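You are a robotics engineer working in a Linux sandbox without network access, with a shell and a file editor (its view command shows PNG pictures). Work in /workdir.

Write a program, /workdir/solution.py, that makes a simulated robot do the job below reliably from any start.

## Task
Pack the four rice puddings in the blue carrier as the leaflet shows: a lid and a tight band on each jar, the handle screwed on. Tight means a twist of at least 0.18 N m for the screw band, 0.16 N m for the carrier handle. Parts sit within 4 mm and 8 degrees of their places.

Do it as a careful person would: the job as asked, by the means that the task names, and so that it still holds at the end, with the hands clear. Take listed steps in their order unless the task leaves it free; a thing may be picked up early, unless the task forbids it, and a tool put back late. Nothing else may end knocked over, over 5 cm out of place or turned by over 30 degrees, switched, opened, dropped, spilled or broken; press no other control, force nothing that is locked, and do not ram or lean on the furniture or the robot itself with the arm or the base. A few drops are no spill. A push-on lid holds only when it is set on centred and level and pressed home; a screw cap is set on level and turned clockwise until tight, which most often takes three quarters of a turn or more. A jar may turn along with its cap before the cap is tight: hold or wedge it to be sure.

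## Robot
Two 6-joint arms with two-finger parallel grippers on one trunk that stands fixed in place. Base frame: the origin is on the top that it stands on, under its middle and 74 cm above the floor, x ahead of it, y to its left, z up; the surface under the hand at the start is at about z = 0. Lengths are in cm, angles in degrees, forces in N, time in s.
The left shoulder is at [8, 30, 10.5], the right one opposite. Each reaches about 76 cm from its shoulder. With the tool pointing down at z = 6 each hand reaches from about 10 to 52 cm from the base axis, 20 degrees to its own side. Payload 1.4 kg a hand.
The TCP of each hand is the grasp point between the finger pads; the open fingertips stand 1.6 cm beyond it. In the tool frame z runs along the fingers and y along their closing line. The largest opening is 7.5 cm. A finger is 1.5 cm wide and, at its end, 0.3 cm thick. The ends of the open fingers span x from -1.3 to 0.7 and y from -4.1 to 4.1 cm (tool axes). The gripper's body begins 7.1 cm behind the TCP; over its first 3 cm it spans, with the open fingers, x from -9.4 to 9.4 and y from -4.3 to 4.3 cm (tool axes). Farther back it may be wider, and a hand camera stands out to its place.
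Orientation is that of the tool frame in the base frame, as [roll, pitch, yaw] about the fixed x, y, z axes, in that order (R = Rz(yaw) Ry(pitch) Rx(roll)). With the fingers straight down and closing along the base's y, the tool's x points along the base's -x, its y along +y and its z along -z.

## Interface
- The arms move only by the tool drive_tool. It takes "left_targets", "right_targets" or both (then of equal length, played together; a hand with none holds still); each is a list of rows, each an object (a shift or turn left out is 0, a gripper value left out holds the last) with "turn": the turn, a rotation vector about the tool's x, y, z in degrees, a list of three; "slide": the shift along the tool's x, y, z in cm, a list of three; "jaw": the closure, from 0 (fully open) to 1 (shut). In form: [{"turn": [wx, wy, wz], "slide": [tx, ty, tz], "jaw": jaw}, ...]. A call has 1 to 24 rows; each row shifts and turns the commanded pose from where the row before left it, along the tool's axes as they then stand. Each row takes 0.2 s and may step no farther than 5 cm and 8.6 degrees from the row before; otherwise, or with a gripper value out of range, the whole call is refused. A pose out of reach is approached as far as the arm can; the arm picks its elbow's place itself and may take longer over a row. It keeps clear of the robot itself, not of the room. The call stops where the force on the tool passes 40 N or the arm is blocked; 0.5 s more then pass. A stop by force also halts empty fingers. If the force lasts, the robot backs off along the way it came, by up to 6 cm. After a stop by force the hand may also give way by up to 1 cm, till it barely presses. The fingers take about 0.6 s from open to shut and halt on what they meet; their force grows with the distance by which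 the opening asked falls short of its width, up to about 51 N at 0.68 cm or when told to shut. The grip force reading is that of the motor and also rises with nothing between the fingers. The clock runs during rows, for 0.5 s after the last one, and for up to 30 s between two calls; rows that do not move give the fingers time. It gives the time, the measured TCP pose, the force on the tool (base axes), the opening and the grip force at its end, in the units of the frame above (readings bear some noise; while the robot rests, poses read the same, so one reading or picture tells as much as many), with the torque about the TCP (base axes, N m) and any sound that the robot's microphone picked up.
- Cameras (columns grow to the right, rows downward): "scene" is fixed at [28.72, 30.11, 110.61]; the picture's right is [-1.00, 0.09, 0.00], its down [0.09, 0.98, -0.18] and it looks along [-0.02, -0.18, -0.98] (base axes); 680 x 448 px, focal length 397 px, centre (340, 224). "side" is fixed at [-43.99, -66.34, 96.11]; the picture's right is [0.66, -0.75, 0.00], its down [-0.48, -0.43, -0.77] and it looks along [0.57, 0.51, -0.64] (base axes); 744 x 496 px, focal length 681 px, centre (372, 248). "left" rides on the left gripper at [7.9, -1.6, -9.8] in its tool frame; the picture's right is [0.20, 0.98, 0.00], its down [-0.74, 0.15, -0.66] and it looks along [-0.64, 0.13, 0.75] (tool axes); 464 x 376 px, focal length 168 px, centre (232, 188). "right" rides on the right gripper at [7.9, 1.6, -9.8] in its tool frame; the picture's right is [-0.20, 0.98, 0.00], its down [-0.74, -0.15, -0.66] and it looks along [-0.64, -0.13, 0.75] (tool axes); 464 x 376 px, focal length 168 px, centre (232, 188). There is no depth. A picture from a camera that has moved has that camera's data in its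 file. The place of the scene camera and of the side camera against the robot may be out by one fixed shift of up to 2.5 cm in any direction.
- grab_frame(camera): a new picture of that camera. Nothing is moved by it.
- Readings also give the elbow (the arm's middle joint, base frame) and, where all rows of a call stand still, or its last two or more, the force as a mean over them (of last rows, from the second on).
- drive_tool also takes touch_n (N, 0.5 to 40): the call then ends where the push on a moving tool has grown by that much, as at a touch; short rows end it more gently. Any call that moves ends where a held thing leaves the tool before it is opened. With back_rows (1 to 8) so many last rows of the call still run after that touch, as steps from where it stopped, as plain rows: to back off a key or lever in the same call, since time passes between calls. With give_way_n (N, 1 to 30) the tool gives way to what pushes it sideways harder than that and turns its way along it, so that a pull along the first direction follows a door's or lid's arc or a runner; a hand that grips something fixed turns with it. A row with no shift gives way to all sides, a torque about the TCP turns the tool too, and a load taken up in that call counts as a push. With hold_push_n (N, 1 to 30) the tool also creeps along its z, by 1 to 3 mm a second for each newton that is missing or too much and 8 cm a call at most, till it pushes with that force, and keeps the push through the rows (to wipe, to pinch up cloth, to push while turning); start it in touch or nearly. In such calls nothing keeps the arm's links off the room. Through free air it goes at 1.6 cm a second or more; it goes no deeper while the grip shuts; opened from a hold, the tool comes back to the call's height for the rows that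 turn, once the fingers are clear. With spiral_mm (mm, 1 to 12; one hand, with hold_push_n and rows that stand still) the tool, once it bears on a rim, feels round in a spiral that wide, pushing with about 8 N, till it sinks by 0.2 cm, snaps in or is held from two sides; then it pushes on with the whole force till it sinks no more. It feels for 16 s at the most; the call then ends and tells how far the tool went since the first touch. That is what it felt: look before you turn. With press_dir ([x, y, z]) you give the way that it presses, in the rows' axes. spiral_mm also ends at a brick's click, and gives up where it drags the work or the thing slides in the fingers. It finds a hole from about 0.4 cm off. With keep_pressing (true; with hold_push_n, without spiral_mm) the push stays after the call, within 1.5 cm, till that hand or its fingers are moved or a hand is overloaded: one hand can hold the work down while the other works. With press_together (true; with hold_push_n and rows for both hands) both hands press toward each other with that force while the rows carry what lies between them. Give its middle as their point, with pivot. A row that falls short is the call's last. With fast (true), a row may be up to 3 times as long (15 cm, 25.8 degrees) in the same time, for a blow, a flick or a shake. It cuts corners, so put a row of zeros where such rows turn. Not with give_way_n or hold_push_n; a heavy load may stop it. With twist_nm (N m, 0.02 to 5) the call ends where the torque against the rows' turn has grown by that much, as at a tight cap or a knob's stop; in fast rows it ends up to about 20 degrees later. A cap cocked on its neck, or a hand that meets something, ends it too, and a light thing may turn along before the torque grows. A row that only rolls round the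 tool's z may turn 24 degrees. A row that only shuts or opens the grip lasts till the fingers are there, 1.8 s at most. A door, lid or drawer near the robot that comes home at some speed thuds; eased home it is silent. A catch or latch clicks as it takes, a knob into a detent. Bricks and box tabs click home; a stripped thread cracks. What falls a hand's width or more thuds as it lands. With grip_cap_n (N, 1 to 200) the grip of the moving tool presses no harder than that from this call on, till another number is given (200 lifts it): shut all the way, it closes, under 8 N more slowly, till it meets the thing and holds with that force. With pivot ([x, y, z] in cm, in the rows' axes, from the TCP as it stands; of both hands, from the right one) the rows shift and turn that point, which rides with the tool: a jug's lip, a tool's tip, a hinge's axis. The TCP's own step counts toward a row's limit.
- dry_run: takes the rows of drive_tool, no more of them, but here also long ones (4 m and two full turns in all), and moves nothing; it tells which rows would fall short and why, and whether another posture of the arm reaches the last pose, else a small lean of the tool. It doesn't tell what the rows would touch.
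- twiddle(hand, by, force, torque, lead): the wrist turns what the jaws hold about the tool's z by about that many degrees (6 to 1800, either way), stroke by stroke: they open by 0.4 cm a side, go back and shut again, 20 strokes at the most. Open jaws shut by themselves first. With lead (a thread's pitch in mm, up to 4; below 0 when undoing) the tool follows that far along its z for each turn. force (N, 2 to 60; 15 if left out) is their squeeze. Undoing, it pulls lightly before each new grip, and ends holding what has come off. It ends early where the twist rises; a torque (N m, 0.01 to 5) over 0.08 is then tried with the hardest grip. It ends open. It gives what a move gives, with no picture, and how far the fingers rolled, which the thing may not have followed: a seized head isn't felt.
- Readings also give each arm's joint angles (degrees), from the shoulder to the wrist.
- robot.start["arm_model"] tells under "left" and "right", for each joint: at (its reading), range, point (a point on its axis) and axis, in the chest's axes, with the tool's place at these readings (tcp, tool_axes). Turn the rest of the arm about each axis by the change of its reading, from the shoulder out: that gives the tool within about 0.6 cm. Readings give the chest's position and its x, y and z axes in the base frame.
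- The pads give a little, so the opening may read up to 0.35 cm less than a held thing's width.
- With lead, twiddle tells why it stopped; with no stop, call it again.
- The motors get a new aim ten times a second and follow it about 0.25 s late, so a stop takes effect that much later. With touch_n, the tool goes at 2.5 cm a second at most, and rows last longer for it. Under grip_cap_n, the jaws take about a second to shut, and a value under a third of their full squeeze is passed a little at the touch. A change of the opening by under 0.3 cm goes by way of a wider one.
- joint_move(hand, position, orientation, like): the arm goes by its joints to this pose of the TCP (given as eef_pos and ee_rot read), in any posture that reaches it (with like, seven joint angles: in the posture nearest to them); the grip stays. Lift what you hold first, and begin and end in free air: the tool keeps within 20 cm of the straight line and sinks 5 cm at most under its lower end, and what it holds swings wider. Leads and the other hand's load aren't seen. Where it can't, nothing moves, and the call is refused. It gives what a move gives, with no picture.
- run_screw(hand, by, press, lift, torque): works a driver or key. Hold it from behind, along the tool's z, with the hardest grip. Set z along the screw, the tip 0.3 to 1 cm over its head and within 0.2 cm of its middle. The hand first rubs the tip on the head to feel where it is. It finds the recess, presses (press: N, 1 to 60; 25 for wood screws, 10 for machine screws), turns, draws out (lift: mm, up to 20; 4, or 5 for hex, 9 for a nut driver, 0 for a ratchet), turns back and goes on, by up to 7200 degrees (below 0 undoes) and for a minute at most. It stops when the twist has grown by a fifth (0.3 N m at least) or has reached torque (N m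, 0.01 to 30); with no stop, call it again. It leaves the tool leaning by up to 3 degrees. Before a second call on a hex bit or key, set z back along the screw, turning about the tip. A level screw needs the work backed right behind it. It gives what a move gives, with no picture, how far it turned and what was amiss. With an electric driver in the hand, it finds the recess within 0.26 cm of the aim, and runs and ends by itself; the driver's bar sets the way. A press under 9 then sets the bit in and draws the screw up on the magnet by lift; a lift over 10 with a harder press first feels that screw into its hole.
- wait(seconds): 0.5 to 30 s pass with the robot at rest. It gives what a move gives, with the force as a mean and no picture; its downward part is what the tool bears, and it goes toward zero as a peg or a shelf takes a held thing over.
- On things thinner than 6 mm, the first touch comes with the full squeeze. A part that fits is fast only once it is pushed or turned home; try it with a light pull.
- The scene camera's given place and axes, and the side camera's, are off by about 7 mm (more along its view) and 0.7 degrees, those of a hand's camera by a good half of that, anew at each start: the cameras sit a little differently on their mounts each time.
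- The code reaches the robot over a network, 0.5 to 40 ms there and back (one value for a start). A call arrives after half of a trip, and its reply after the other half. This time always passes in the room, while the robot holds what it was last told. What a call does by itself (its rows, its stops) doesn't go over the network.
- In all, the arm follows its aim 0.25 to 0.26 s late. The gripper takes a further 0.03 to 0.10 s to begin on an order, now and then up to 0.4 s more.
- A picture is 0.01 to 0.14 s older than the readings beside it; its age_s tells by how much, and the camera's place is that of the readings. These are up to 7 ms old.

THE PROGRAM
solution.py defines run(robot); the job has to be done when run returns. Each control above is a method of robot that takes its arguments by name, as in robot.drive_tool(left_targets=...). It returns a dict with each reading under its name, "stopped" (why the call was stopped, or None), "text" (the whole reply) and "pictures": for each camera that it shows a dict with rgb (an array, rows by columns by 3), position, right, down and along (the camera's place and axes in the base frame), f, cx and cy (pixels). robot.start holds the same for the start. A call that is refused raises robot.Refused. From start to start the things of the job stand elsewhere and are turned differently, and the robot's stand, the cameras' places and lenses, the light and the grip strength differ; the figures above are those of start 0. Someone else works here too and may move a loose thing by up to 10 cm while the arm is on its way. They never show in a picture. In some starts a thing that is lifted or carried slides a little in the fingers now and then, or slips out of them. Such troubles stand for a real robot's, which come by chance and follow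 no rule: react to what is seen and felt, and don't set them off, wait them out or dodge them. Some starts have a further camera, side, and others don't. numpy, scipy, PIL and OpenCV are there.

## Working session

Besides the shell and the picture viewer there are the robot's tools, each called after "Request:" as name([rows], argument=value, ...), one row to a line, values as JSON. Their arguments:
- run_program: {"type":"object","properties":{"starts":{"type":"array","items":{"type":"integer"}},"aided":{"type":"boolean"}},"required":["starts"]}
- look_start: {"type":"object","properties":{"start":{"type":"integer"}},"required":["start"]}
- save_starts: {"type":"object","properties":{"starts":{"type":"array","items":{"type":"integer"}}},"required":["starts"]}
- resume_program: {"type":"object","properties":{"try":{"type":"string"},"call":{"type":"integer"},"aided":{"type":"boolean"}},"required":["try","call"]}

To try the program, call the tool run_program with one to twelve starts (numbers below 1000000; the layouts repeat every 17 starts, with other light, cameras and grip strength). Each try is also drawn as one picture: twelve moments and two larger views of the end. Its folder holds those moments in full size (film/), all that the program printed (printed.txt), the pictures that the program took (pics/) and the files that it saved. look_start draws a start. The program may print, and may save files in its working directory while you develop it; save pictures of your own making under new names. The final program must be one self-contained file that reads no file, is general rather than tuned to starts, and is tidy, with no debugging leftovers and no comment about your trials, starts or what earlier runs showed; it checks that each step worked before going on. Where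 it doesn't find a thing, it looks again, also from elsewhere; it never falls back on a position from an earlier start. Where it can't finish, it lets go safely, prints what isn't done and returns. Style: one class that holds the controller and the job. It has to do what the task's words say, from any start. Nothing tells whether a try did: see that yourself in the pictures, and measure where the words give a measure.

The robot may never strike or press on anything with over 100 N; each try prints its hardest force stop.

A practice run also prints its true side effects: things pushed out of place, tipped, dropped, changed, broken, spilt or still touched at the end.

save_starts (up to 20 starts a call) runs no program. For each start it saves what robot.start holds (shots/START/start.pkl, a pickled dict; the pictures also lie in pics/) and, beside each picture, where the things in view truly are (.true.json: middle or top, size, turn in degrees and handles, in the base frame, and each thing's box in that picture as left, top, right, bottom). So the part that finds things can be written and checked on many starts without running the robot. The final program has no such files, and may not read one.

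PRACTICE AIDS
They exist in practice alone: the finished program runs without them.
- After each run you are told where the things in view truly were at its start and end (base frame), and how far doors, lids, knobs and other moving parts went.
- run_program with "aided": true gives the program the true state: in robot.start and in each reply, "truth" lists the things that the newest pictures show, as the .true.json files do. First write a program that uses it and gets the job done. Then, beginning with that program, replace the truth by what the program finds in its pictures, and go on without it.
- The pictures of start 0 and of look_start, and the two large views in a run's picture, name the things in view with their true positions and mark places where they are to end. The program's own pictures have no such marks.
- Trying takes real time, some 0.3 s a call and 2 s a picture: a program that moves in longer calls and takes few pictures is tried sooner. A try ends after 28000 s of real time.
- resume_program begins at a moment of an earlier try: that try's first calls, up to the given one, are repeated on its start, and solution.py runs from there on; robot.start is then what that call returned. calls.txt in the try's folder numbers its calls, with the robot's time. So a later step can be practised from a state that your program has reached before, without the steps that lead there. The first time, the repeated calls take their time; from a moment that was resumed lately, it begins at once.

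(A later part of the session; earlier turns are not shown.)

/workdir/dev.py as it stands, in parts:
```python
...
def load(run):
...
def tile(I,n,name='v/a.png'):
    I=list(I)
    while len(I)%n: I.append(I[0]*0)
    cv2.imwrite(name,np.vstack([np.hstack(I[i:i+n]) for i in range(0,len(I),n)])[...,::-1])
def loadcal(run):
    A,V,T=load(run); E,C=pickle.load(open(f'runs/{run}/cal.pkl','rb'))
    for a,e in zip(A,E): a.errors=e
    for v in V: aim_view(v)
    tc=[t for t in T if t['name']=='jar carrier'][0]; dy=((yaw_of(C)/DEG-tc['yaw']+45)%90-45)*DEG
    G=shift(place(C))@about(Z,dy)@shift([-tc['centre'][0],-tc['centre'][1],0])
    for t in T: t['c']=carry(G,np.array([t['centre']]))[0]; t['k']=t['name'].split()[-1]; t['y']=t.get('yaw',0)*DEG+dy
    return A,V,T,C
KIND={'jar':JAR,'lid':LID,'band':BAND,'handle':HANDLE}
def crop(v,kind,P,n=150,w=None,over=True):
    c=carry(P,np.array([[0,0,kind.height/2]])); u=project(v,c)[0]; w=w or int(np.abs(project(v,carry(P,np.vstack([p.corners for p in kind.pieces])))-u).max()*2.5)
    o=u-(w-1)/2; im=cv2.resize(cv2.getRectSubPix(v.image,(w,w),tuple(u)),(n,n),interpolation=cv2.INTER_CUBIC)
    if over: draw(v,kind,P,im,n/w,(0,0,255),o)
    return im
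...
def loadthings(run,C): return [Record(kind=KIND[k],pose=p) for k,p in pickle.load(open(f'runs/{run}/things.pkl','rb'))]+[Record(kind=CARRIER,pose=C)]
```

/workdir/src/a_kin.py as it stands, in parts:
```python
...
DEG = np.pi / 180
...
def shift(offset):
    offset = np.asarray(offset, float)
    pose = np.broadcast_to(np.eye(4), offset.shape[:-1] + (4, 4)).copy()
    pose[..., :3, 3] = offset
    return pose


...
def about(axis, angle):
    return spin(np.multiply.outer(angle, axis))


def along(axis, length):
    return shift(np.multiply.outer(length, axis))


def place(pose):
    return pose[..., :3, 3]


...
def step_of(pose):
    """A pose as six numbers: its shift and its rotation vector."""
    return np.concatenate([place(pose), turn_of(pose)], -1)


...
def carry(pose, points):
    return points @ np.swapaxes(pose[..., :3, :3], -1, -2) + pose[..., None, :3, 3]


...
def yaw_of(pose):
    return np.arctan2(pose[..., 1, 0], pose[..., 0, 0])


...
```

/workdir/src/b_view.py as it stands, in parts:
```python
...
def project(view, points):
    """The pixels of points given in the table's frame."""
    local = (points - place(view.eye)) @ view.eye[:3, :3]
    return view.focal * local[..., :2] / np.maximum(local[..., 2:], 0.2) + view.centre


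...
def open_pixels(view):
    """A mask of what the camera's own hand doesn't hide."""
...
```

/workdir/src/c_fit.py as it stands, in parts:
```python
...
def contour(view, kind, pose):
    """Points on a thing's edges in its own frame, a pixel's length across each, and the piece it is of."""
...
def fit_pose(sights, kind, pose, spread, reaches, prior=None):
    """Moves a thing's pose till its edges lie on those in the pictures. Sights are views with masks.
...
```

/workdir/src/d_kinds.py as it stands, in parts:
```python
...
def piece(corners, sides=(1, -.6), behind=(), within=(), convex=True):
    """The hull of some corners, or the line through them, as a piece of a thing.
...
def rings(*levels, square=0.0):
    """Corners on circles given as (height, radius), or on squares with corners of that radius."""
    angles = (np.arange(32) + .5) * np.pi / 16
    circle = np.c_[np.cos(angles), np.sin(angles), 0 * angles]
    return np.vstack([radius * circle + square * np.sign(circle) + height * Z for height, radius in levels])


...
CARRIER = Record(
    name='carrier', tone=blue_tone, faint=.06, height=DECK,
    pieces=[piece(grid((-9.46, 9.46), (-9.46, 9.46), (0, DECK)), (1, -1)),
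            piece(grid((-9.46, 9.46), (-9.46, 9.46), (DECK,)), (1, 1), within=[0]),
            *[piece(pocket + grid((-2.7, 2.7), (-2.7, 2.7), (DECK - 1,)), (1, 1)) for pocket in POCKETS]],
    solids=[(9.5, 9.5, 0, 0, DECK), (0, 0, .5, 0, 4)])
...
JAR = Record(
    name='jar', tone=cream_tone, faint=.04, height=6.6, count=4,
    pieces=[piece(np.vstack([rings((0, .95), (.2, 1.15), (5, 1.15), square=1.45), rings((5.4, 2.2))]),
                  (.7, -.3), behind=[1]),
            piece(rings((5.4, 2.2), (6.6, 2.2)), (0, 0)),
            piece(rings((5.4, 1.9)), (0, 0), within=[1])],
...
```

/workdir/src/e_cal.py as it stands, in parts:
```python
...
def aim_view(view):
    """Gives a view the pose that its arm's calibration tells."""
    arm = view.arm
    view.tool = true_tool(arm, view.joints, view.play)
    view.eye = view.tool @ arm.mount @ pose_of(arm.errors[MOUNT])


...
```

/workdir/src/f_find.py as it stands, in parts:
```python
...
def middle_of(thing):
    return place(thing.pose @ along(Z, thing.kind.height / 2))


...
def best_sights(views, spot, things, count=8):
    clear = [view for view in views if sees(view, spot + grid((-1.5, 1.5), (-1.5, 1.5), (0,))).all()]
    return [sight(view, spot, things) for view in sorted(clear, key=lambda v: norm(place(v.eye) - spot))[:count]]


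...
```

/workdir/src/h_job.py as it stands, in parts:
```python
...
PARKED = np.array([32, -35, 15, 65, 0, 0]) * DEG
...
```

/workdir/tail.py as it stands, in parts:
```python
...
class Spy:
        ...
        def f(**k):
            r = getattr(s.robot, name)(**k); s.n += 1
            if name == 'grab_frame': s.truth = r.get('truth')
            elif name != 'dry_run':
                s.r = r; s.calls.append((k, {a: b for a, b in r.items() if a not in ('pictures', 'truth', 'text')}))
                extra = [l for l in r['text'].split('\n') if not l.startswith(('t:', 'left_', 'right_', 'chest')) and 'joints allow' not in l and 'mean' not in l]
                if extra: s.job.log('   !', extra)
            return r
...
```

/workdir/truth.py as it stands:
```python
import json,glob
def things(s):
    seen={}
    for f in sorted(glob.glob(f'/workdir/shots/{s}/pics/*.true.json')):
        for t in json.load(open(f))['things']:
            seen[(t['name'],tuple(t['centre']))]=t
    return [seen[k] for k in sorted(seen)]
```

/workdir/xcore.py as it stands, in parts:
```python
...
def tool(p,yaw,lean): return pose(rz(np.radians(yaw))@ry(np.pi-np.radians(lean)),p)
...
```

```bash
cd /workdir && cut -c1-230 runs/010_start10/log.txt | head -75; echo; cut -c1-230 runs/010_start9/log.txt | head -50
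```

```text
  98 #82 STOCK bo(37,34 t0 0.83) bo(36,-27 t0 0.74) ha(34,-44 t0 0.79) ja(30,45 t0 0.72) ja(28,30 t0 0.71) ja(19,9 t0 0.68) ja(38,27 t0 0.67) li(19,-26 t0 0.87) li(56,-28 t0 0.85) li(44,-14 t0 0.85) li(26,-18 t0 0.80) ba(47,-22 t1
  98 #82 PICK jar right lean 20 cost 0.3 [18.9   9.35 -0.01] seat 2 [41.29  1.58  1.  ] [71. 24.  3. 46.  2. -1.]
 114 #84   measure jar 0.73 n202 [-0.07 -0.19 -0.  ] tilt 0.0 TRUE d[-0.08  0.07  0.01] z3.3 tilt 0 yaw 73.0
 122 #90   grip 5.19 41.5 [-0.09 -0.   -0.06]
 128 #93   hold 0.79 n169 [ 0.39 -0.01  0.09] [-0.  -3.3  0.1] gap 5.19 tilt 2.3 TRUE d[0.04 0.01 0.2 ] z7.5 tilt 1 yaw 7.0
 128 #93   carrier 0.88 n291 [-0.02 -0.   -0.06] 0.0 [([35.2, 6.1, 2.0], -83.0)]
 129 #94     low cmd 2.05 [-0.19 -0.03  2.31] F [-1.1, 0.1, -1.7]
 130 #95     low cmd 2.05 [-0.05  0.08  1.9 ] F [-6.8, -5.8, -4.3]
 131 #96     low cmd 2.05 [-0.02  0.06  2.06] F [-4.1, -1.7, -3.2]
 132 #97     low cmd 2.05 [0.05 0.05 2.1 ] F [-1.9, -2.1, -3.6]
 133 #98     low cmd 1.15 [0.08 0.08 1.04] F [1.2, 0.8, -1.9]
 134 #99     low cmd 0.50 [0.08 0.07 0.31] F [-3.3, -2.6, -4.4]
 136 #100     low cmd -0.30 [ 0.08  0.06 -0.09] F [4.2, 4.6, 2.3]
 136 #100   lower True
 138 #103   measure jar 0.61 n198 [-0.01  0.02 -0.07] tilt 1.9 TRUE d[0.08 0.04 0.07] z4.3 tilt 0 yaw 7.0
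 138 #103 PICK jar left lean 20 cost 1.3 [37.81 26.79  1.  ] seat 0 [32.14  0.43  1.  ] [-6.  1. 30. 40.  1.  7.]
 144 #106   measure jar 0.66 n206 [-0.2   0.07  0.  ] tilt 0.0 TRUE d[0.   0.01 0.  ] z4.3 tilt 0 yaw 161.0
 151 #110   grip 5.34 43.6 [ 0.01  0.01 -0.06]
 156 #113   hold 0.70 n176 [ 0.24  0.01 -0.1 ] [-0.3 -1.7 -0.1] gap 5.34 tilt 1.2 TRUE d[-0.05 -0.17  0.21] z7.7 tilt 1 yaw 93.0
 156 #113   carrier 0.85 n214 [-0.    0.05 -0.02] 0.1 [([35.2, 6.1, 2.0], -83.0)]
 158 #114     low cmd 2.05 [0.02 0.14 2.02] F [-1.1, 2.0, -2.7]
 158 #115     low cmd 2.05 [0.01 0.14 1.85] F [-0.5, 1.6, -2.4]
 159 #116     low cmd 2.05 [0.02 0.14 1.91] F [-0.5, 1.8, -2.4]
 160 #117     low cmd 2.05 [-0.02 -0.01  2.  ] F [0.0, 0.8, -2.4]
 162 #118     low cmd 1.15 [ 0.1  -0.1   1.43] F [0.3, 0.3, -0.1]
 163 #119     low cmd 0.50 [ 0.09 -0.02  1.17] F [1.7, -0.8, 2.2]
 163 #119   lower False
 164 #121   hold 0.75 n175 [ 0.35  0.03 -0.07] [-0.4 -2.6 -0.2] gap 5.32 tilt 0.5 TRUE d[-0.14 -0.05  0.09] z7.0 tilt 3 yaw 93.0
 164 #121   carrier 0.84 n213 [ 0.02 -0.02 -0.02] -0.1 [([35.2, 6.1, 2.0], -83.0)]
 165 #122     low cmd 2.05 [ 0.05 -0.11  2.41] F [1.6, -0.1, -0.8]
 166 #123     low cmd 2.05 [-0.01 -0.02  2.24] F [0.0, 0.2, -1.2]
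 167 #124     low cmd 2.05 [-0.01 -0.01  2.22] F [-0.6, 1.0, -2.5]
 168 #125     low cmd 2.05 [ 0.01 -0.02  2.21] F [-0.3, -0.3, -1.2]
 170 #126     low cmd 1.15 [ 0.11 -0.08  1.34] F [1.0, -0.8, 0.3]
 171 #127     low cmd 0.50 [ 0.14 -0.04  1.14] F [1.4, -1.9, 3.2]
 171 #127   lower False
 172 #129   hold 0.78 n177 [ 0.37  0.03 -0.06] [-0.3 -2.8 -0.2] gap 5.32 tilt 0.5 TRUE d[-0.18 -0.07  0.16] z7.1 tilt 4 yaw 93.0
 172 #129   carrier 0.81 n213 [ 0.01  0.04 -0.02] 0.1 [([35.2, 6.1, 2.0], -83.0)]
 173 #130     low cmd 2.05 [ 0.1  -0.08  2.36] F [0.5, 0.0, -1.3]
 174 #131     low cmd 2.05 [ 0.06 -0.05  2.15] F [-1.0, -1.1, -1.5]
 175 #132     low cmd 2.05 [0.01 0.01 2.07] F [1.1, -0.1, -2.7]
 177 #133     low cmd 1.15 [ 0.07 -0.07  1.28] F [1.4, 0.2, -1.3]
 178 #134     low cmd 0.50 [ 0.09 -0.1   1.13] F [0.3, -1.0, 1.9]
 178 #134   lower False
 179 #136   hold 0.75 n174 [ 0.37  0.04 -0.07] [-0.3 -2.6 -0.3] gap 5.32 tilt 0.8 TRUE d[-0.12  0.05  0.16] z7.1 tilt 4 yaw 93.0
 179 #136   carrier 0.85 n215 [-0.04 -0.05 -0.02] -0.1 [([35.2, 6.1, 2.0], -83.0)]
 180 #137     low cmd 2.05 [ 0.1  -0.06  2.14] F [0.4, -1.1, -1.6]
 181 #138     low cmd 2.05 [ 0.09 -0.06  2.14] F [0.1, -1.0, -1.7]
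 182 #139     low cmd 2.05 [-0.02  0.03  1.88] F [-1.2, 3.3, -3.6]
 183 #140     low cmd 2.05 [-0.02  0.01  1.9 ] F [1.1, -0.9, -2.9]
 184 #141     low cmd 1.15 [ 0.01 -0.01  1.49] F [1.2, -0.7, -1.5]
 186 #142     low cmd 0.50 [ 0.11 -0.07  1.14] F [0.8, -1.0, 0.5]
 186 #142   lower False
 187 #144   hold 0.74 n176 [ 0.38  0.05 -0.07] [-0.2 -2.8 -0.3] gap 5.32 tilt 0.2 TRUE d[-0.12 -0.04  0.15] z7.4 tilt 3 yaw 93.0
 187 #144   carrier 0.83 n215 [ 0.02 -0.01 -0.02] 0.1 [([35.2, 6.1, 2.0], -83.0)]
 188 #145     low cmd 2.05 [ 0.08 -0.06  2.61] F [-1.6, 1.5, -2.6]
 189 #146     low cmd 2.05 [ 0.06 -0.03  2.38] F [-0.2, -0.4, -0.9]
 190 #147     low cmd 2.05 [0.02 0.03 2.1 ] F [-0.3, 0.2, -1.2]
 192 #148     low cmd 1.15 [ 0.08 -0.12  1.42] F [-0.2, -0.3, -0.5]
 193 #149     low cmd 0.50 [ 0.11 -0.07  1.09] F [0.7, -0.7, 1.1]
 193 #149   lower False
 194 #150 SETBACK RuntimeError('the jar does not go into its place')
 233 #186   carrier 0.69 n2118 [ 0.02 -0.01  0.02] -0.1 [([35.2, 6.1, 2.0], -83.0)]
 233 #186   measure jar 0.58 n652 [-0.01  0.01  0.03] tilt 0.9 TRUE d[ 0.    0.05 -0.03] z4.3 tilt 0 yaw 7.0
 233 #186 STOCK bo(37,33 t0 0.83) bo(36,-27 t0 0.79) ha(34,-44 t0 0.81) ja(27,30 t0 0.72) ja(30,45 t0 0.72) ja(32,0 t0 0.55) li(19,-25 t1 0.87) li(27,-18 t3 0.87) li(44,-14 t1 0.86) li(56,-28 t0 0.84) ba(47,-22 t1 0.84) ba(44,-34 
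 233 #186 PICK jar left lean 20 cost 1.4 [30.02 44.83  1.  ] seat 0 [32.16  0.44  1.  ] [ 29.  -5.  35.  45.  17. -37.]
 243 #188   measure jar 0.74 n204 [-0.04 -0.15  0.01] tilt 0.0 TRUE d[-0.4   0.07 -0.01] z4.3 tilt 0 yaw -107.0
 251 #194   grip 5.2 44.3 [-0.05 -0.   -0.04]
 261 #198   hold 0.75 n165 [ 0.27 -0.   -0.09] [-0.1 -2.6  0. ] gap 5.2 tilt 4.7 TRUE d[-0.01 -0.02  0.33] z11.0 tilt 4 yaw 100.0
 261 #198   carrier 0.75 n155 [-0.09  0.04 -0.01] 0.1 [([35.2, 6.1, 2.0], -83.0)]
 262 #199     low cmd 2.05 [ 0.27 -0.1   6.04] F [-1.4, 5.7, 24.5]
 264 #200     low cmd 2.05 [ 0.21 -0.11  5.52] F [-3.5, 7.7, 28.5]
 265 #201     low cmd 2.05 [ 0.22 -0.23  5.37] F [-6.1, 12.7, 36.1]
 266 #202    ! ['stops so far: 1, the hardest at 41 N', 'stopped in row 2 (left hand): the force on the tool passed its limit at 41 N (the readings are from after the stop); the commanded pose is now the measured one']
 266 #202     low cmd 2.05 [ 0.2  -0.14  6.21] F [1.4, 0.8, 1.2]

  92 #81 STOCK bo(37,-21 t0 0.75) bo(37,37 t0 0.69) ha(52,-5 t0 0.84) ja(40,49 t0 0.75) ja(44,24 t2 0.75) ja(49,44 t0 0.74) ja(24,29 t0 0.69) li(40,-10 t0 0.83) li(49,-13 t2 0.83) li(19,-2 t0 0.80) li(19,-9 t0 0.73) ba(17,-22 t1 0
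  92 #81 PICK jar left lean 20 cost 0.6 [43.74 24.11  0.95] seat 2 [40.93  1.1   1.  ] [-9. 16. 13. 45. -4. 16.]
 106 #83   measure jar 0.62 n197 [-0.07  0.01 -0.01] tilt 1.6 TRUE d[ 0.07 -0.02  0.06] z4.3 tilt 0 yaw -19.0
 114 #88   grip 5.17 40.0 [-0.01 -0.02 -0.11]
 118 #91   hold 0.67 n161 [ 0.16 -0.02  0.02] [ 0.4 -2.2  0.1] gap 5.17 tilt 2.0 TRUE d[-0.03  0.11  0.03] z7.5 tilt 2 yaw 3.0
 118 #91   carrier 0.94 n305 [ 0.03 -0.14 -0.  ] -0.0 [([34.4, 5.4, 2.0], -86.0)]
 119 #92     low cmd 2.05 [-0.14  0.36  1.83] F [-1.4, 1.1, -2.0]
 120 #93     low cmd 2.05 [0.   0.15 1.85] F [-1.7, 1.5, -2.8]
 120 #94     low cmd 2.05 [ 0.13 -0.06  1.92] F [-2.0, 0.9, -2.9]
 121 #95     low cmd 2.05 [ 0.04 -0.1   1.97] F [-5.0, 4.9, -3.9]
 123 #96     low cmd 1.15 [-0.01  0.    1.42] F [4.9, -4.6, 2.3]
 124 #97     low cmd 0.50 [-0.02  0.01  1.37] F [3.0, -3.1, 3.2]
 124 #97   lower False
 125 #99   hold 0.71 n160 [ 0.18 -0.02 -0.18] [ 0.1 -0.4  0.2] gap 5.17 tilt 1.8 TRUE d[-0.2  -0.07  0.22] z7.2 tilt 4 yaw 3.0
 125 #99   carrier 0.93 n294 [ 0.01 -0.02  0.  ] 0.1 [([34.4, 5.4, 2.0], -86.0)]
 126 #100     low cmd 2.05 [0.21 0.22 1.84] F [1.9, -0.9, -2.5]
 127 #101     low cmd 2.05 [0.17 0.12 2.  ] F [-1.2, 1.4, -2.7]
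 128 #102     low cmd 2.05 [0.17 0.13 1.99] F [1.2, -1.2, -2.4]
 129 #103     low cmd 2.05 [ 0.07 -0.04  2.12] F [1.2, -1.1, -1.4]
 130 #104     low cmd 1.15 [ 0.08 -0.04  1.54] F [0.6, -1.3, -0.8]
 130 #104   lower False
 132 #106   hold 0.72 n162 [ 0.16 -0.03  0.01] [ 0.3 -2.1  0.2] gap 5.17 tilt 1.7 TRUE d[-0.02  0.01  0.02] z7.7 tilt 2 yaw 3.0
 132 #106   carrier 0.93 n289 [-0.   -0.03  0.01] -0.1 [([34.4, 5.4, 2.0], -86.0)]
 133 #107     low cmd 2.05 [-0.2  -0.24  2.75] F [-1.8, 0.7, -1.5]
 134 #108     low cmd 2.05 [-0.04 -0.17  2.57] F [-0.2, -1.1, -2.2]
 135 #109     low cmd 2.05 [-0.03 -0.07  2.2 ] F [-0.6, -0.5, -1.2]
 136 #110     low cmd 2.05 [-0.03 -0.06  2.16] F [-0.9, 0.6, -1.6]
 137 #111     low cmd 1.15 [-0.07 -0.    1.38] F [1.2, -1.9, 1.3]
 138 #112     low cmd 0.50 [-0.09  0.01  1.36] F [3.7, -3.0, 4.7]
 138 #112   lower False
 140 #114   hold 0.71 n161 [ 0.14 -0.03  0.03] [ 0.2 -2.1  0.3] gap 5.17 tilt 0.2 TRUE d[-0.03 -0.01  0.02] z7.2 tilt 4 yaw 3.0
 140 #114   carrier 0.94 n293 [-0.03  0.02 -0.  ] -0.0 [([34.4, 5.4, 2.0], -86.0)]
 141 #115     low cmd 2.05 [-0.    0.01  2.09] F [0.0, 2.3, -2.0]
 142 #116     low cmd 1.15 [0.01 0.01 1.28] F [-0.1, 0.5, -0.7]
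 143 #117     low cmd 0.50 [0.1  0.02 0.59] F [0.2, 0.2, -0.7]
 145 #118     low cmd -0.30 [0.09 0.02 0.09] F [-0.5, -0.4, -0.2]
 145 #118   lower True
 147 #121   measure jar 0.61 n202 [0.06 0.03 0.02] tilt 2.5 TRUE d[ 0.07 -0.01 -0.02] z4.3 tilt 0 yaw 3.0
 147 #121 PICK jar left lean 20 cost 1.3 [40.04 49.22  0.99] seat 3 [40.3  10.11  1.  ] [ 27.  21.   5.  54.  13. -35.]
 150 #123   measure jar 0.62 n204 [ 0.02 -0.15  0.01] tilt 0.0 TRUE d[ 0.01  0.31 -0.  ] z4.3 tilt 0 yaw 70.0
 156 #126   grip 5.25 39.1 [-0.04  0.   -0.02]
 161 #129   hold 0.57 n165 [ 0.34  0.   -0.1 ] [-0.  -4.8 -0. ] gap 5.26 tilt 4.4 TRUE d[ 0.14 -0.09  0.03] z7.1 tilt 1 yaw 1.0
 161 #129   carrier 0.94 n178 [ 0.01  0.06 -0.01] 0.1 [([34.4, 5.4, 2.0], -86.0)]
 163 #130     low cmd 2.05 [-0.14  0.14  1.72] F [-4.2, 1.2, -2.5]
 164 #131     low cmd 2.05 [-0.06  0.01  1.9 ] F [-1.7, 0.5, -2.4]
 164 #132     low cmd 2.05 [-0.03 -0.03  1.97] F [-1.2, -0.1, -2.2]
 166 #133     low cmd 1.15 [ 0.14 -0.11  1.54] F [0.3, -0.6, 0.3]
 166 #133   lower False
 167 #135   hold 0.64 n164 [ 0.4   0.01 -0.14] [ 0.2 -3.6 -0.1] gap 5.26 tilt 1.7 TRUE d[0.06 0.01 0.06] z7.2 tilt 5 yaw 1.0
 167 #135   carrier 0.91 n176 [-0.05 -0.07 -0.  ] -0.0 [([34.4, 5.4, 2.0], -86.0)]
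```

View /workdir/runs/010_start10/film.png

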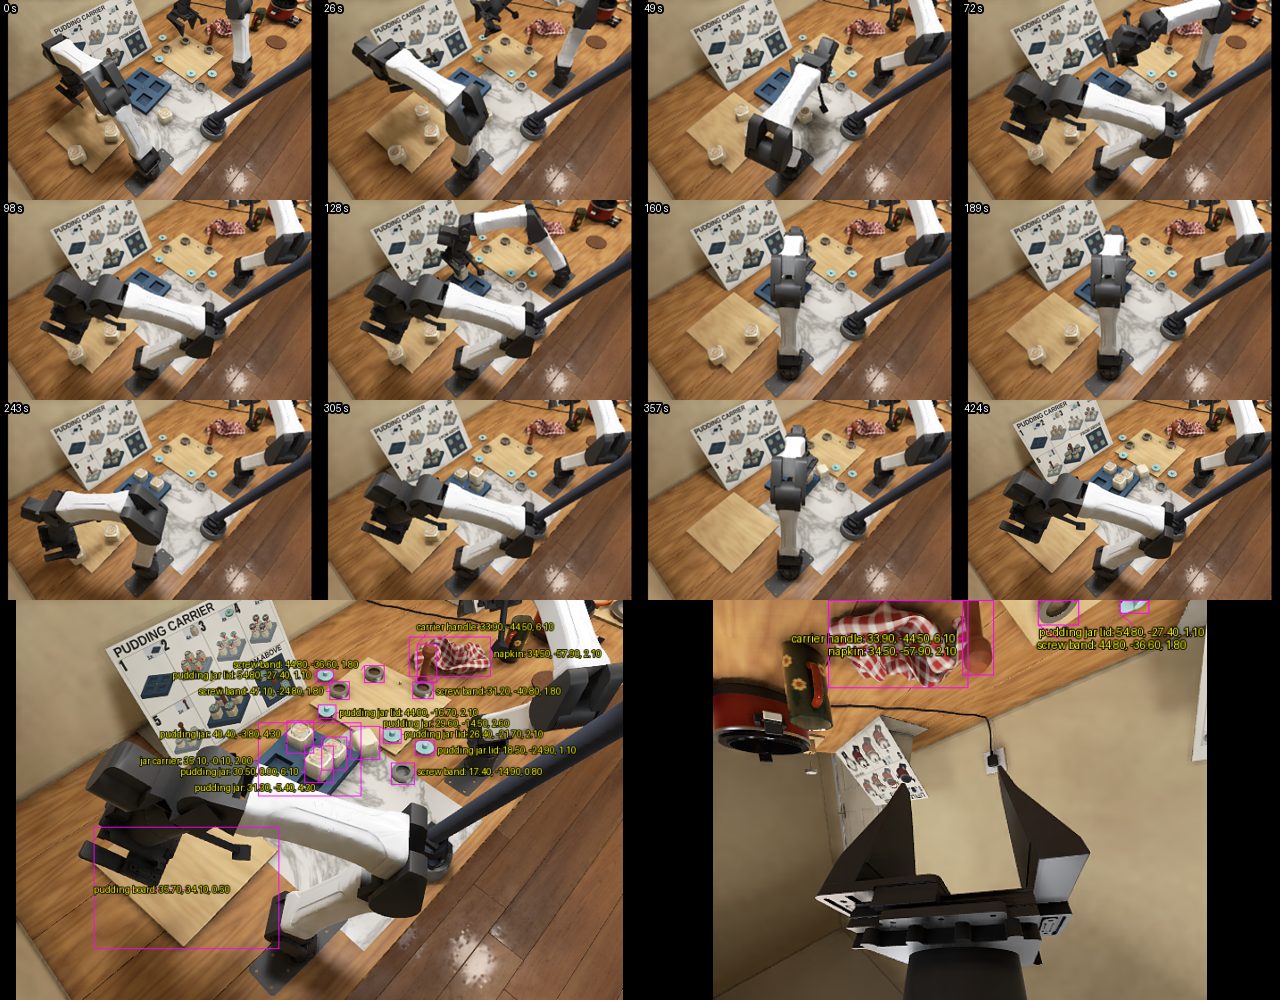

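```bash
cd /workdir && cat >> dev.py <<'E'
KIND['carrier']=CARRIER
def loadrun(run):
    A={h:Record(name=h,base=shift([6,30*s,10.5]),mirror=np.array([s,1,1,1,s,s]),failures=[],**c) for (h,s),c in zip((('left',1),('right',-1)),pickle.load(open(f'runs/{run}/cal.pkl','rb')))}
    for a,b in((A['left'],A['right']),(A['right'],A['left'])): a.other=b; a.joints=a.parked=PARKED*a.mirror
    V=[]; f=open(f'runs/{run}/views.pkl','rb')
    while True:
        try: v=Record(**pickle.load(f))
        except EOFError: break
        v.arm=A[v.arm]; aim_view(v); v.open=open_pixels(v); v.things=[Record(kind=KIND[k],pose=p,seat=s) for k,p,s in v.things]; V.append(v)
    return list(A.values()),V
def byn(V,n): return [v for v in V if v.n==n][0]
E
grep -h -A3 PICK runs/010*/log.txt | grep -E "grip|measure" | cut -c1-150
python - <<'E'
from dev import *
I=[]
for run,ns in(('010_start10',(93,113)),('010_start9',(129,))):
    A,V=loadrun(run)
    for n in ns:
        v=byn(V,n); P=v.tool@inv(JAR.grips[4].pose); f=fit_pose([(v,v.open)],JAR,P,(.4,.05,.3,1.5,8,1),(7,4,3,2,1.2,1))
        I+=[crop(v,JAR,P,400,over=False),crop(v,JAR,P,400),crop(v,JAR,f.pose,400)]
tile(I,3)
E
```

```text
 114 #84   measure jar 0.73 n202 [-0.07 -0.19 -0.  ] tilt 0.0 TRUE d[-0.08  0.07  0.01] z3.3 tilt 0 yaw 73.0
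 122 #90   grip 5.19 41.5 [-0.09 -0.   -0.06]
 144 #106   measure jar 0.66 n206 [-0.2   0.07  0.  ] tilt 0.0 TRUE d[0.   0.01 0.  ] z4.3 tilt 0 yaw 161.0
 151 #110   grip 5.34 43.6 [ 0.01  0.01 -0.06]
 243 #188   measure jar 0.74 n204 [-0.04 -0.15  0.01] tilt 0.0 TRUE d[-0.4   0.07 -0.01] z4.3 tilt 0 yaw -107.0
 251 #194   grip 5.2 44.3 [-0.05 -0.   -0.04]
 315 #240   measure jar 0.63 n204 [-0.3   0.02 -0.  ] tilt 0.0 TRUE d[ 0.07 -0.12  0.01] z4.3 tilt 0 yaw 47.0
 415 #321   measure jar 0.48 n210 [-0.51  0.95 -0.01] tilt 0.0 TRUE d[-17.53  -9.27   1.01] z4.3 tilt 0 yaw 9.0
 416 #323   measure jar 0.47 n211 [0.19 0.65 0.  ] tilt 0.0 TRUE d[-17.72  -9.93   1.  ] z4.3 tilt 0 yaw 9.0
 106 #83   measure jar 0.62 n197 [-0.07  0.01 -0.01] tilt 1.6 TRUE d[ 0.07 -0.02  0.06] z4.3 tilt 0 yaw -19.0
 114 #88   grip 5.17 40.0 [-0.01 -0.02 -0.11]
 150 #123   measure jar 0.62 n204 [ 0.02 -0.15  0.01] tilt 0.0 TRUE d[ 0.01  0.31 -0.  ] z4.3 tilt 0 yaw 70.0
 156 #126   grip 5.25 39.1 [-0.04  0.   -0.02]
 243 #202   measure jar 0.66 n197 [-0.23  0.07 -0.  ] tilt 0.0 TRUE d[0.31 0.01 0.01] z4.3 tilt 0 yaw -101.0
 250 #207   grip 5.37 38.3 [-0.05  0.1  -0.1 ]
 344 #285   measure jar 0.64 n188 [ 0.12 -0.34 -0.05] tilt 0.0 TRUE d[-0.13  0.32  0.05] z4.3 tilt 0 yaw 84.0
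 353 #291   grip 5.23 40.0 [-0.1   0.08  0.06]
```

View /workdir/v/a.png

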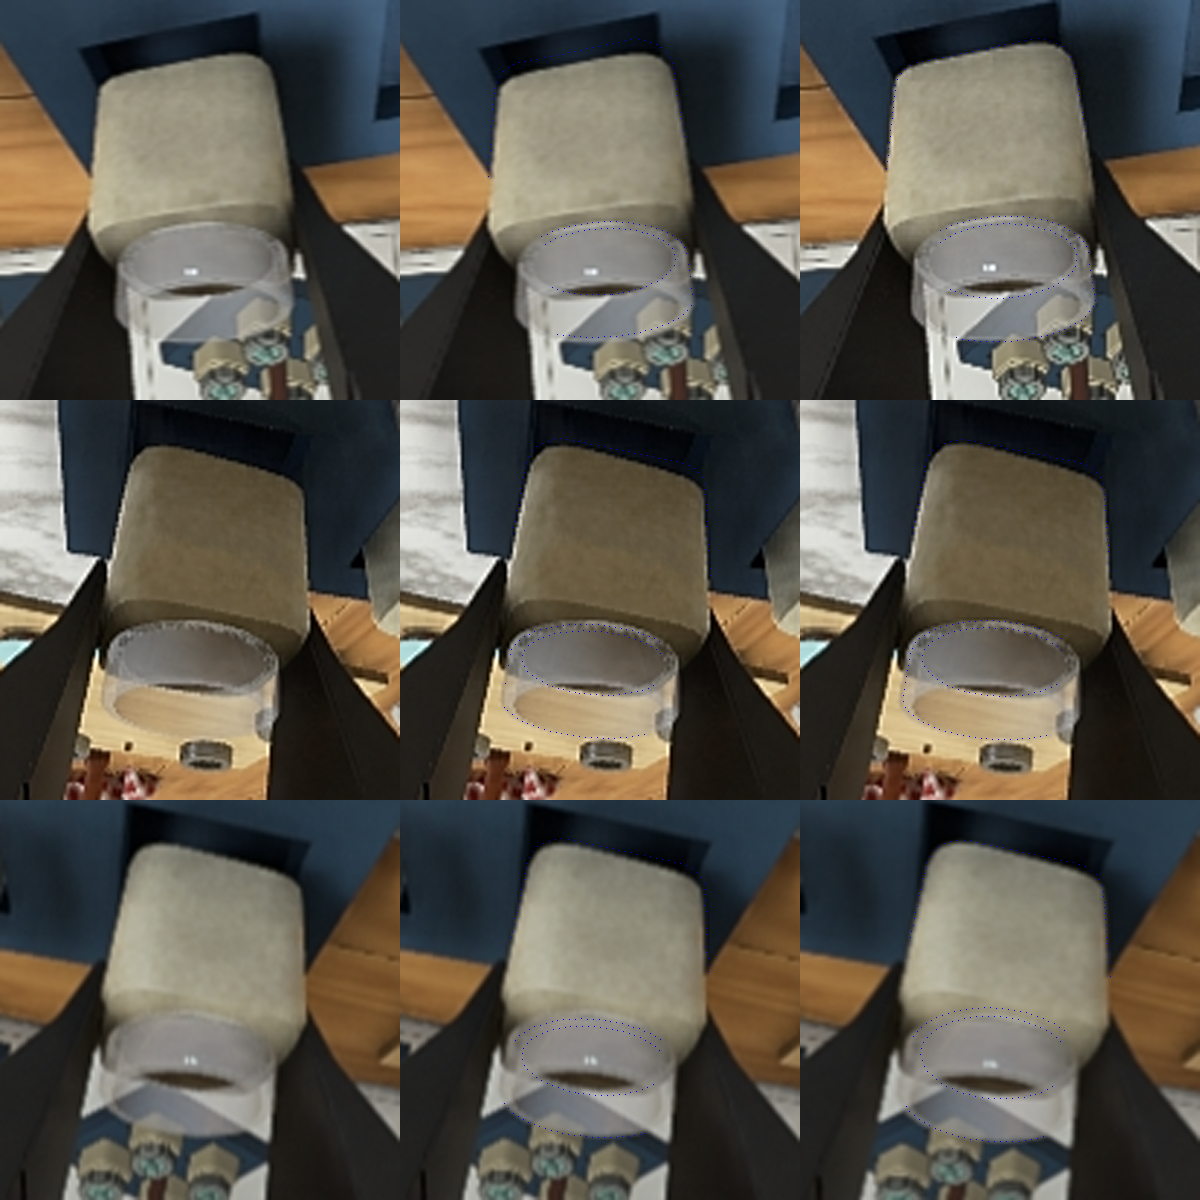

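```bash
cd /workdir && python - <<'E'
from dev import *
import truth
print([t for t in truth.things(10) if t['name']=='pudding jar'][0])
I=[]
A,V=loadrun('010_start10')
for n in (84,93,103,106,113,188):
    v=byn(V,n); j=min([t for t in v.things if t.kind is JAR],key=lambda t:norm(place(t.pose)-place(v.tool))); P=j.pose if n not in(93,113) else v.tool@inv(JAR.grips[4].pose)
    c=crop(v,JAR,P,500,over=False)[::-1,::-1].astype(float); I.append((255*np.clip(c/np.percentile(c,85),0,1)**.7).astype(np.uint8))
tile(I,3)
E
```

```text
{'name': 'pudding jar', 'centre': [17.8, 9.8, 3.3], 'size': [5.2, 5.2, 6.6], 'yaw': 73.0, 'tilt': 0, 'foot_top_z': [0.0, 6.6], 'box': [282, 215, 310, 253]}
```

View /workdir/v/a.png

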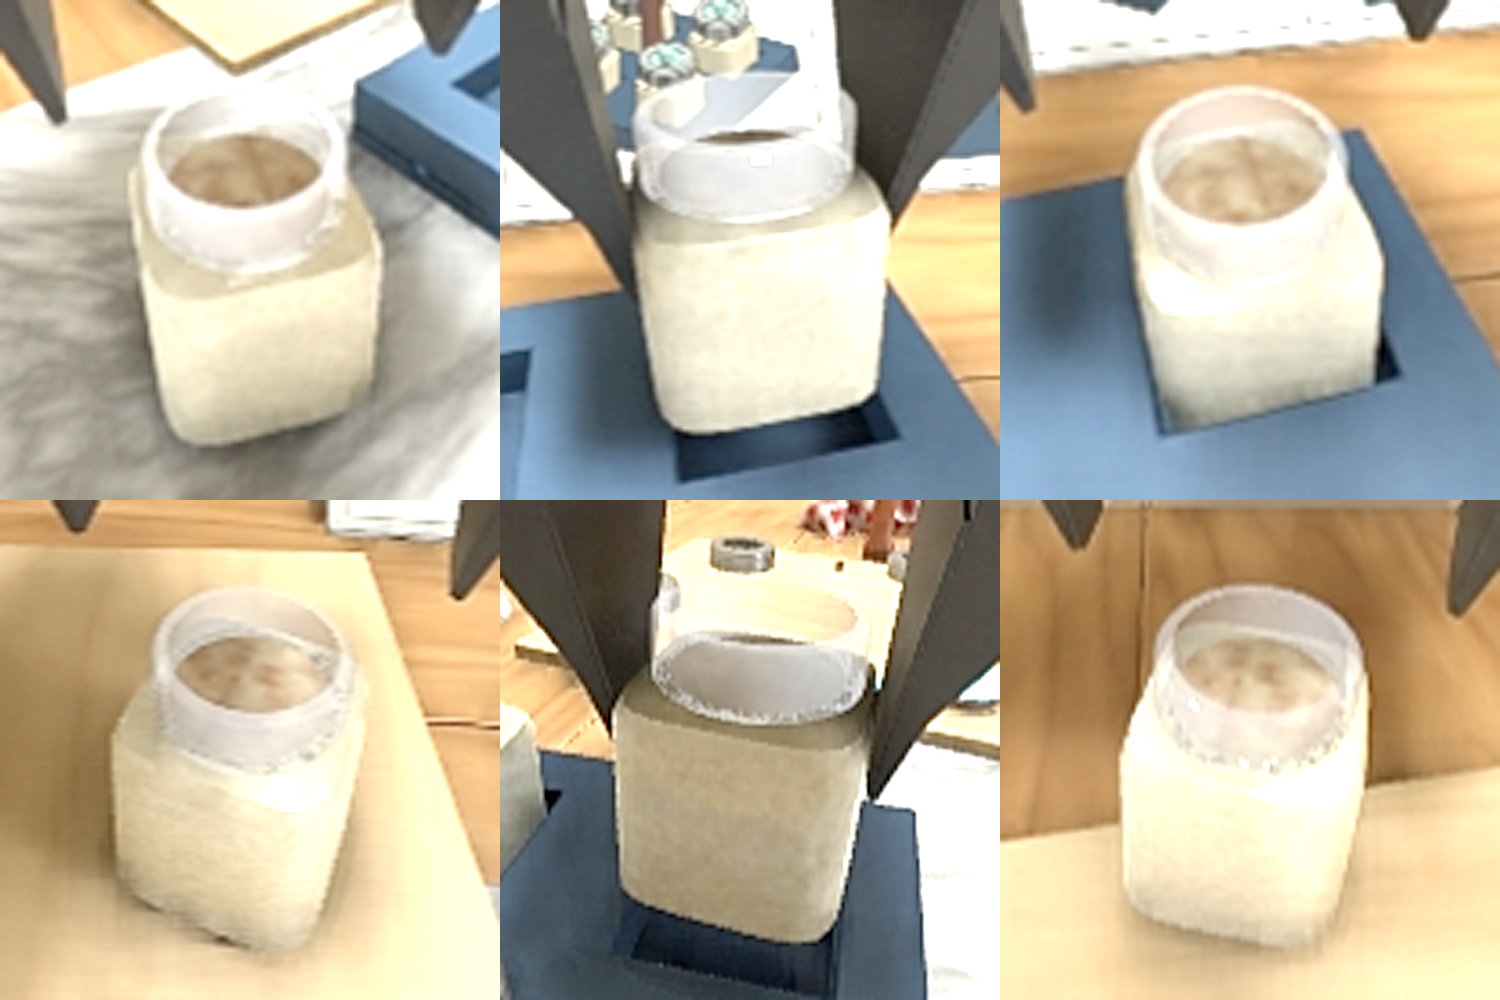

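```bash
cd /workdir && cat > t9.py <<'E'
from dev import *
import copy
D=[]
for s in (0,2,4,6,9,10):
    A,V,T,C=loadcal(f'009_start{s}'); th=loadthings(f'009_start{s}',C)
    for t in T:
        if t['k']=='jar' and t['tilt']==0:
            j=min([x for x in th if x.kind is JAR],key=lambda x:norm(middle_of(x)-t['c']))
            D.append((best_sights(V,middle_of(j),th,4),shift([*place(j.pose)[:2],t['c'][2]-3.3])@about(Z,t['y']),'s'))
for run,ns in(('010_start10',(93,113)),('010_start9',(91,129))):
    A,V=loadrun(run)
    for v in V:
        if v.n in ns or v.by=='pick' and v.n<230:
            tc=[t for w in V for t in w.truth if t['name']=='jar carrier'][0]; C=v.things[0].pose; dy=((yaw_of(C)/DEG-tc['yaw']+45)%90-45)*DEG
            G=shift(place(C))@about(Z,dy)@shift([-tc['centre'][0],-tc['centre'][1],0])
            t=min([t for t in v.truth if t['name']=='pudding jar'],key=lambda t:norm(np.array(t['centre'])-place(v.tool)))
            if v.by=='pick': D.append(([(v,v.open)],G@shift(t['centre'])@about(Z,t['yaw']*DEG)@along(Z,-3.3),'p'))
            else:
                P=v.tool@inv(JAR.grips[4].pose); D.append(([(v,v.open)],P@about(Z,((t['yaw']+dy/DEG-yaw_of(P)/DEG+45)%90-45)*DEG),'h'))
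def mk(p):
    k=copy.copy(JAR)
    k.pieces=[piece(np.vstack([rings((0,p['rc']-p['ci']),(p['ch']*.3,p['rc']-p['ci']*.3),(p['ch'],p['rc']),(p['bt'],p['rc']),square=p['hw']-p['rc']),rings((p['st'],p['sr']))]),(.7,-.3),behind=[1]),piece(rings((p['nb'],p['nr']),(p['nt'],p['nr'])),(0,0)),piece(rings((p['pz'],p['pr'])),(0,0),within=[1])]
    return k
def ev(p,show=False):
    k=mk(p); S={}
    for s,P,g in D:
        f=fit_pose(s,k,P,(.3,.3,.1,.3,.3,.5),(2.5,1.2,1)); S.setdefault(g,[]).append(f.score)
    return np.array([np.mean(S[g]) for g in 'sph'])
if __name__=='__main__':
    p=dict(rc=1.15,ci=.2,ch=.2,bt=5,hw=2.6,st=5.4,sr=2.2,nb=5.4,nr=2.2,nt=6.6,pz=5.4,pr=1.9); b=ev(p); print(b,len(D))
    for step in (.2,.1,.1,.05):
        for key in p:
            for sg in(1,-1):
                while True:
                    q=dict(p); q[key]+=sg*step*(.4 if key in('hw','nr') else 1); e=ev(q)
                    if e.sum()>b.sum() and q[key]>=0: p,b=q,e
                    else: break
        print({k:round(v,2) for k,v in p.items()},b.round(3).tolist(),flush=True)
E
time python t9.py
```

```text
[0.69 0.63 0.62] 32
{'rc': 1.55, 'ci': 0.2, 'ch': 0.2, 'bt': 4.6, 'hw': 2.6, 'st': 5.2, 'sr': 2.2, 'nb': 5.4, 'nr': 2.28, 'nt': 6.6, 'pz': 5.2, 'pr': 1.9} [0.711, 0.666, 0.662]
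{'rc': 1.35, 'ci': 0.3, 'ch': 1.0, 'bt': 4.6, 'hw': 2.6, 'st': 5.2, 'sr': 2.2, 'nb': 5.4, 'nr': 2.24, 'nt': 6.6, 'pz': 5.2, 'pr': 2.0} [0.724, 0.716, 0.714]
{'rc': 1.35, 'ci': 0.4, 'ch': 1.1, 'bt': 4.6, 'hw': 2.6, 'st': 5.1, 'sr': 2.2, 'nb': 5.4, 'nr': 2.24, 'nt': 6.6, 'pz': 5.2, 'pr': 2.0} [0.723, 0.722, 0.724]
{'rc': 1.35, 'ci': 0.4, 'ch': 1.1, 'bt': 4.6, 'hw': 2.6, 'st': 5.15, 'sr': 2.2, 'nb': 5.4, 'nr': 2.24, 'nt': 6.6, 'pz': 5.2, 'pr': 2.0} [0.723, 0.722, 0.724]
real	0m40.814s
user	0m40.243s
sys	0m0.324s
```

```bash
cd /workdir && cat > t10.py <<'E'
from t9 import *
I=[]
def big(v,k,P,n=700):
    c=carry(P,np.array([[0,0,k.height/2]])); u=project(v,c)[0].round(); w=140
    im=v.image[int(u[1])-70:int(u[1])+70,int(u[0])-70:int(u[0])+70].astype(float); im=(255*np.clip(im/np.percentile(im,97),0,1)**.8).astype(np.uint8)
    im=cv2.resize(im,(n,n),interpolation=cv2.INTER_CUBIC)
    p=carry(P,contour(v,k,P)[0])
    for x in project(v,p): cv2.circle(im,tuple(((x-u+70.5)*5-.5).round().astype(int).tolist()),1,(255,0,0),-1)
    return im[::-1,::-1][50:650,100:600]
H=[d for d in D if d[2]=='h']; Pk=[d for d in D if d[2]=='p']
for s,P,g in [H[0],H[2],H[3]]+Pk[:3]:
    f=fit_pose(s,JAR,P,(.3,.3,.03,.1,.1,.1),(2.5,1.2,1)); print(step_of(inv(P)@f.pose)[:3]); I.append(big(s[0][0],JAR,f.pose))
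tile(I,3)
E
python t10.py
```

```text
[ 0.02 -0.03  0.  ]
[ 0.08 -0.07  0.  ]
[-0.08 -0.01 -0.  ]
[-0.02 -0.08 -0.  ]
[-0.04  0.03  0.  ]
[-0.01  0.08  0.  ]
```

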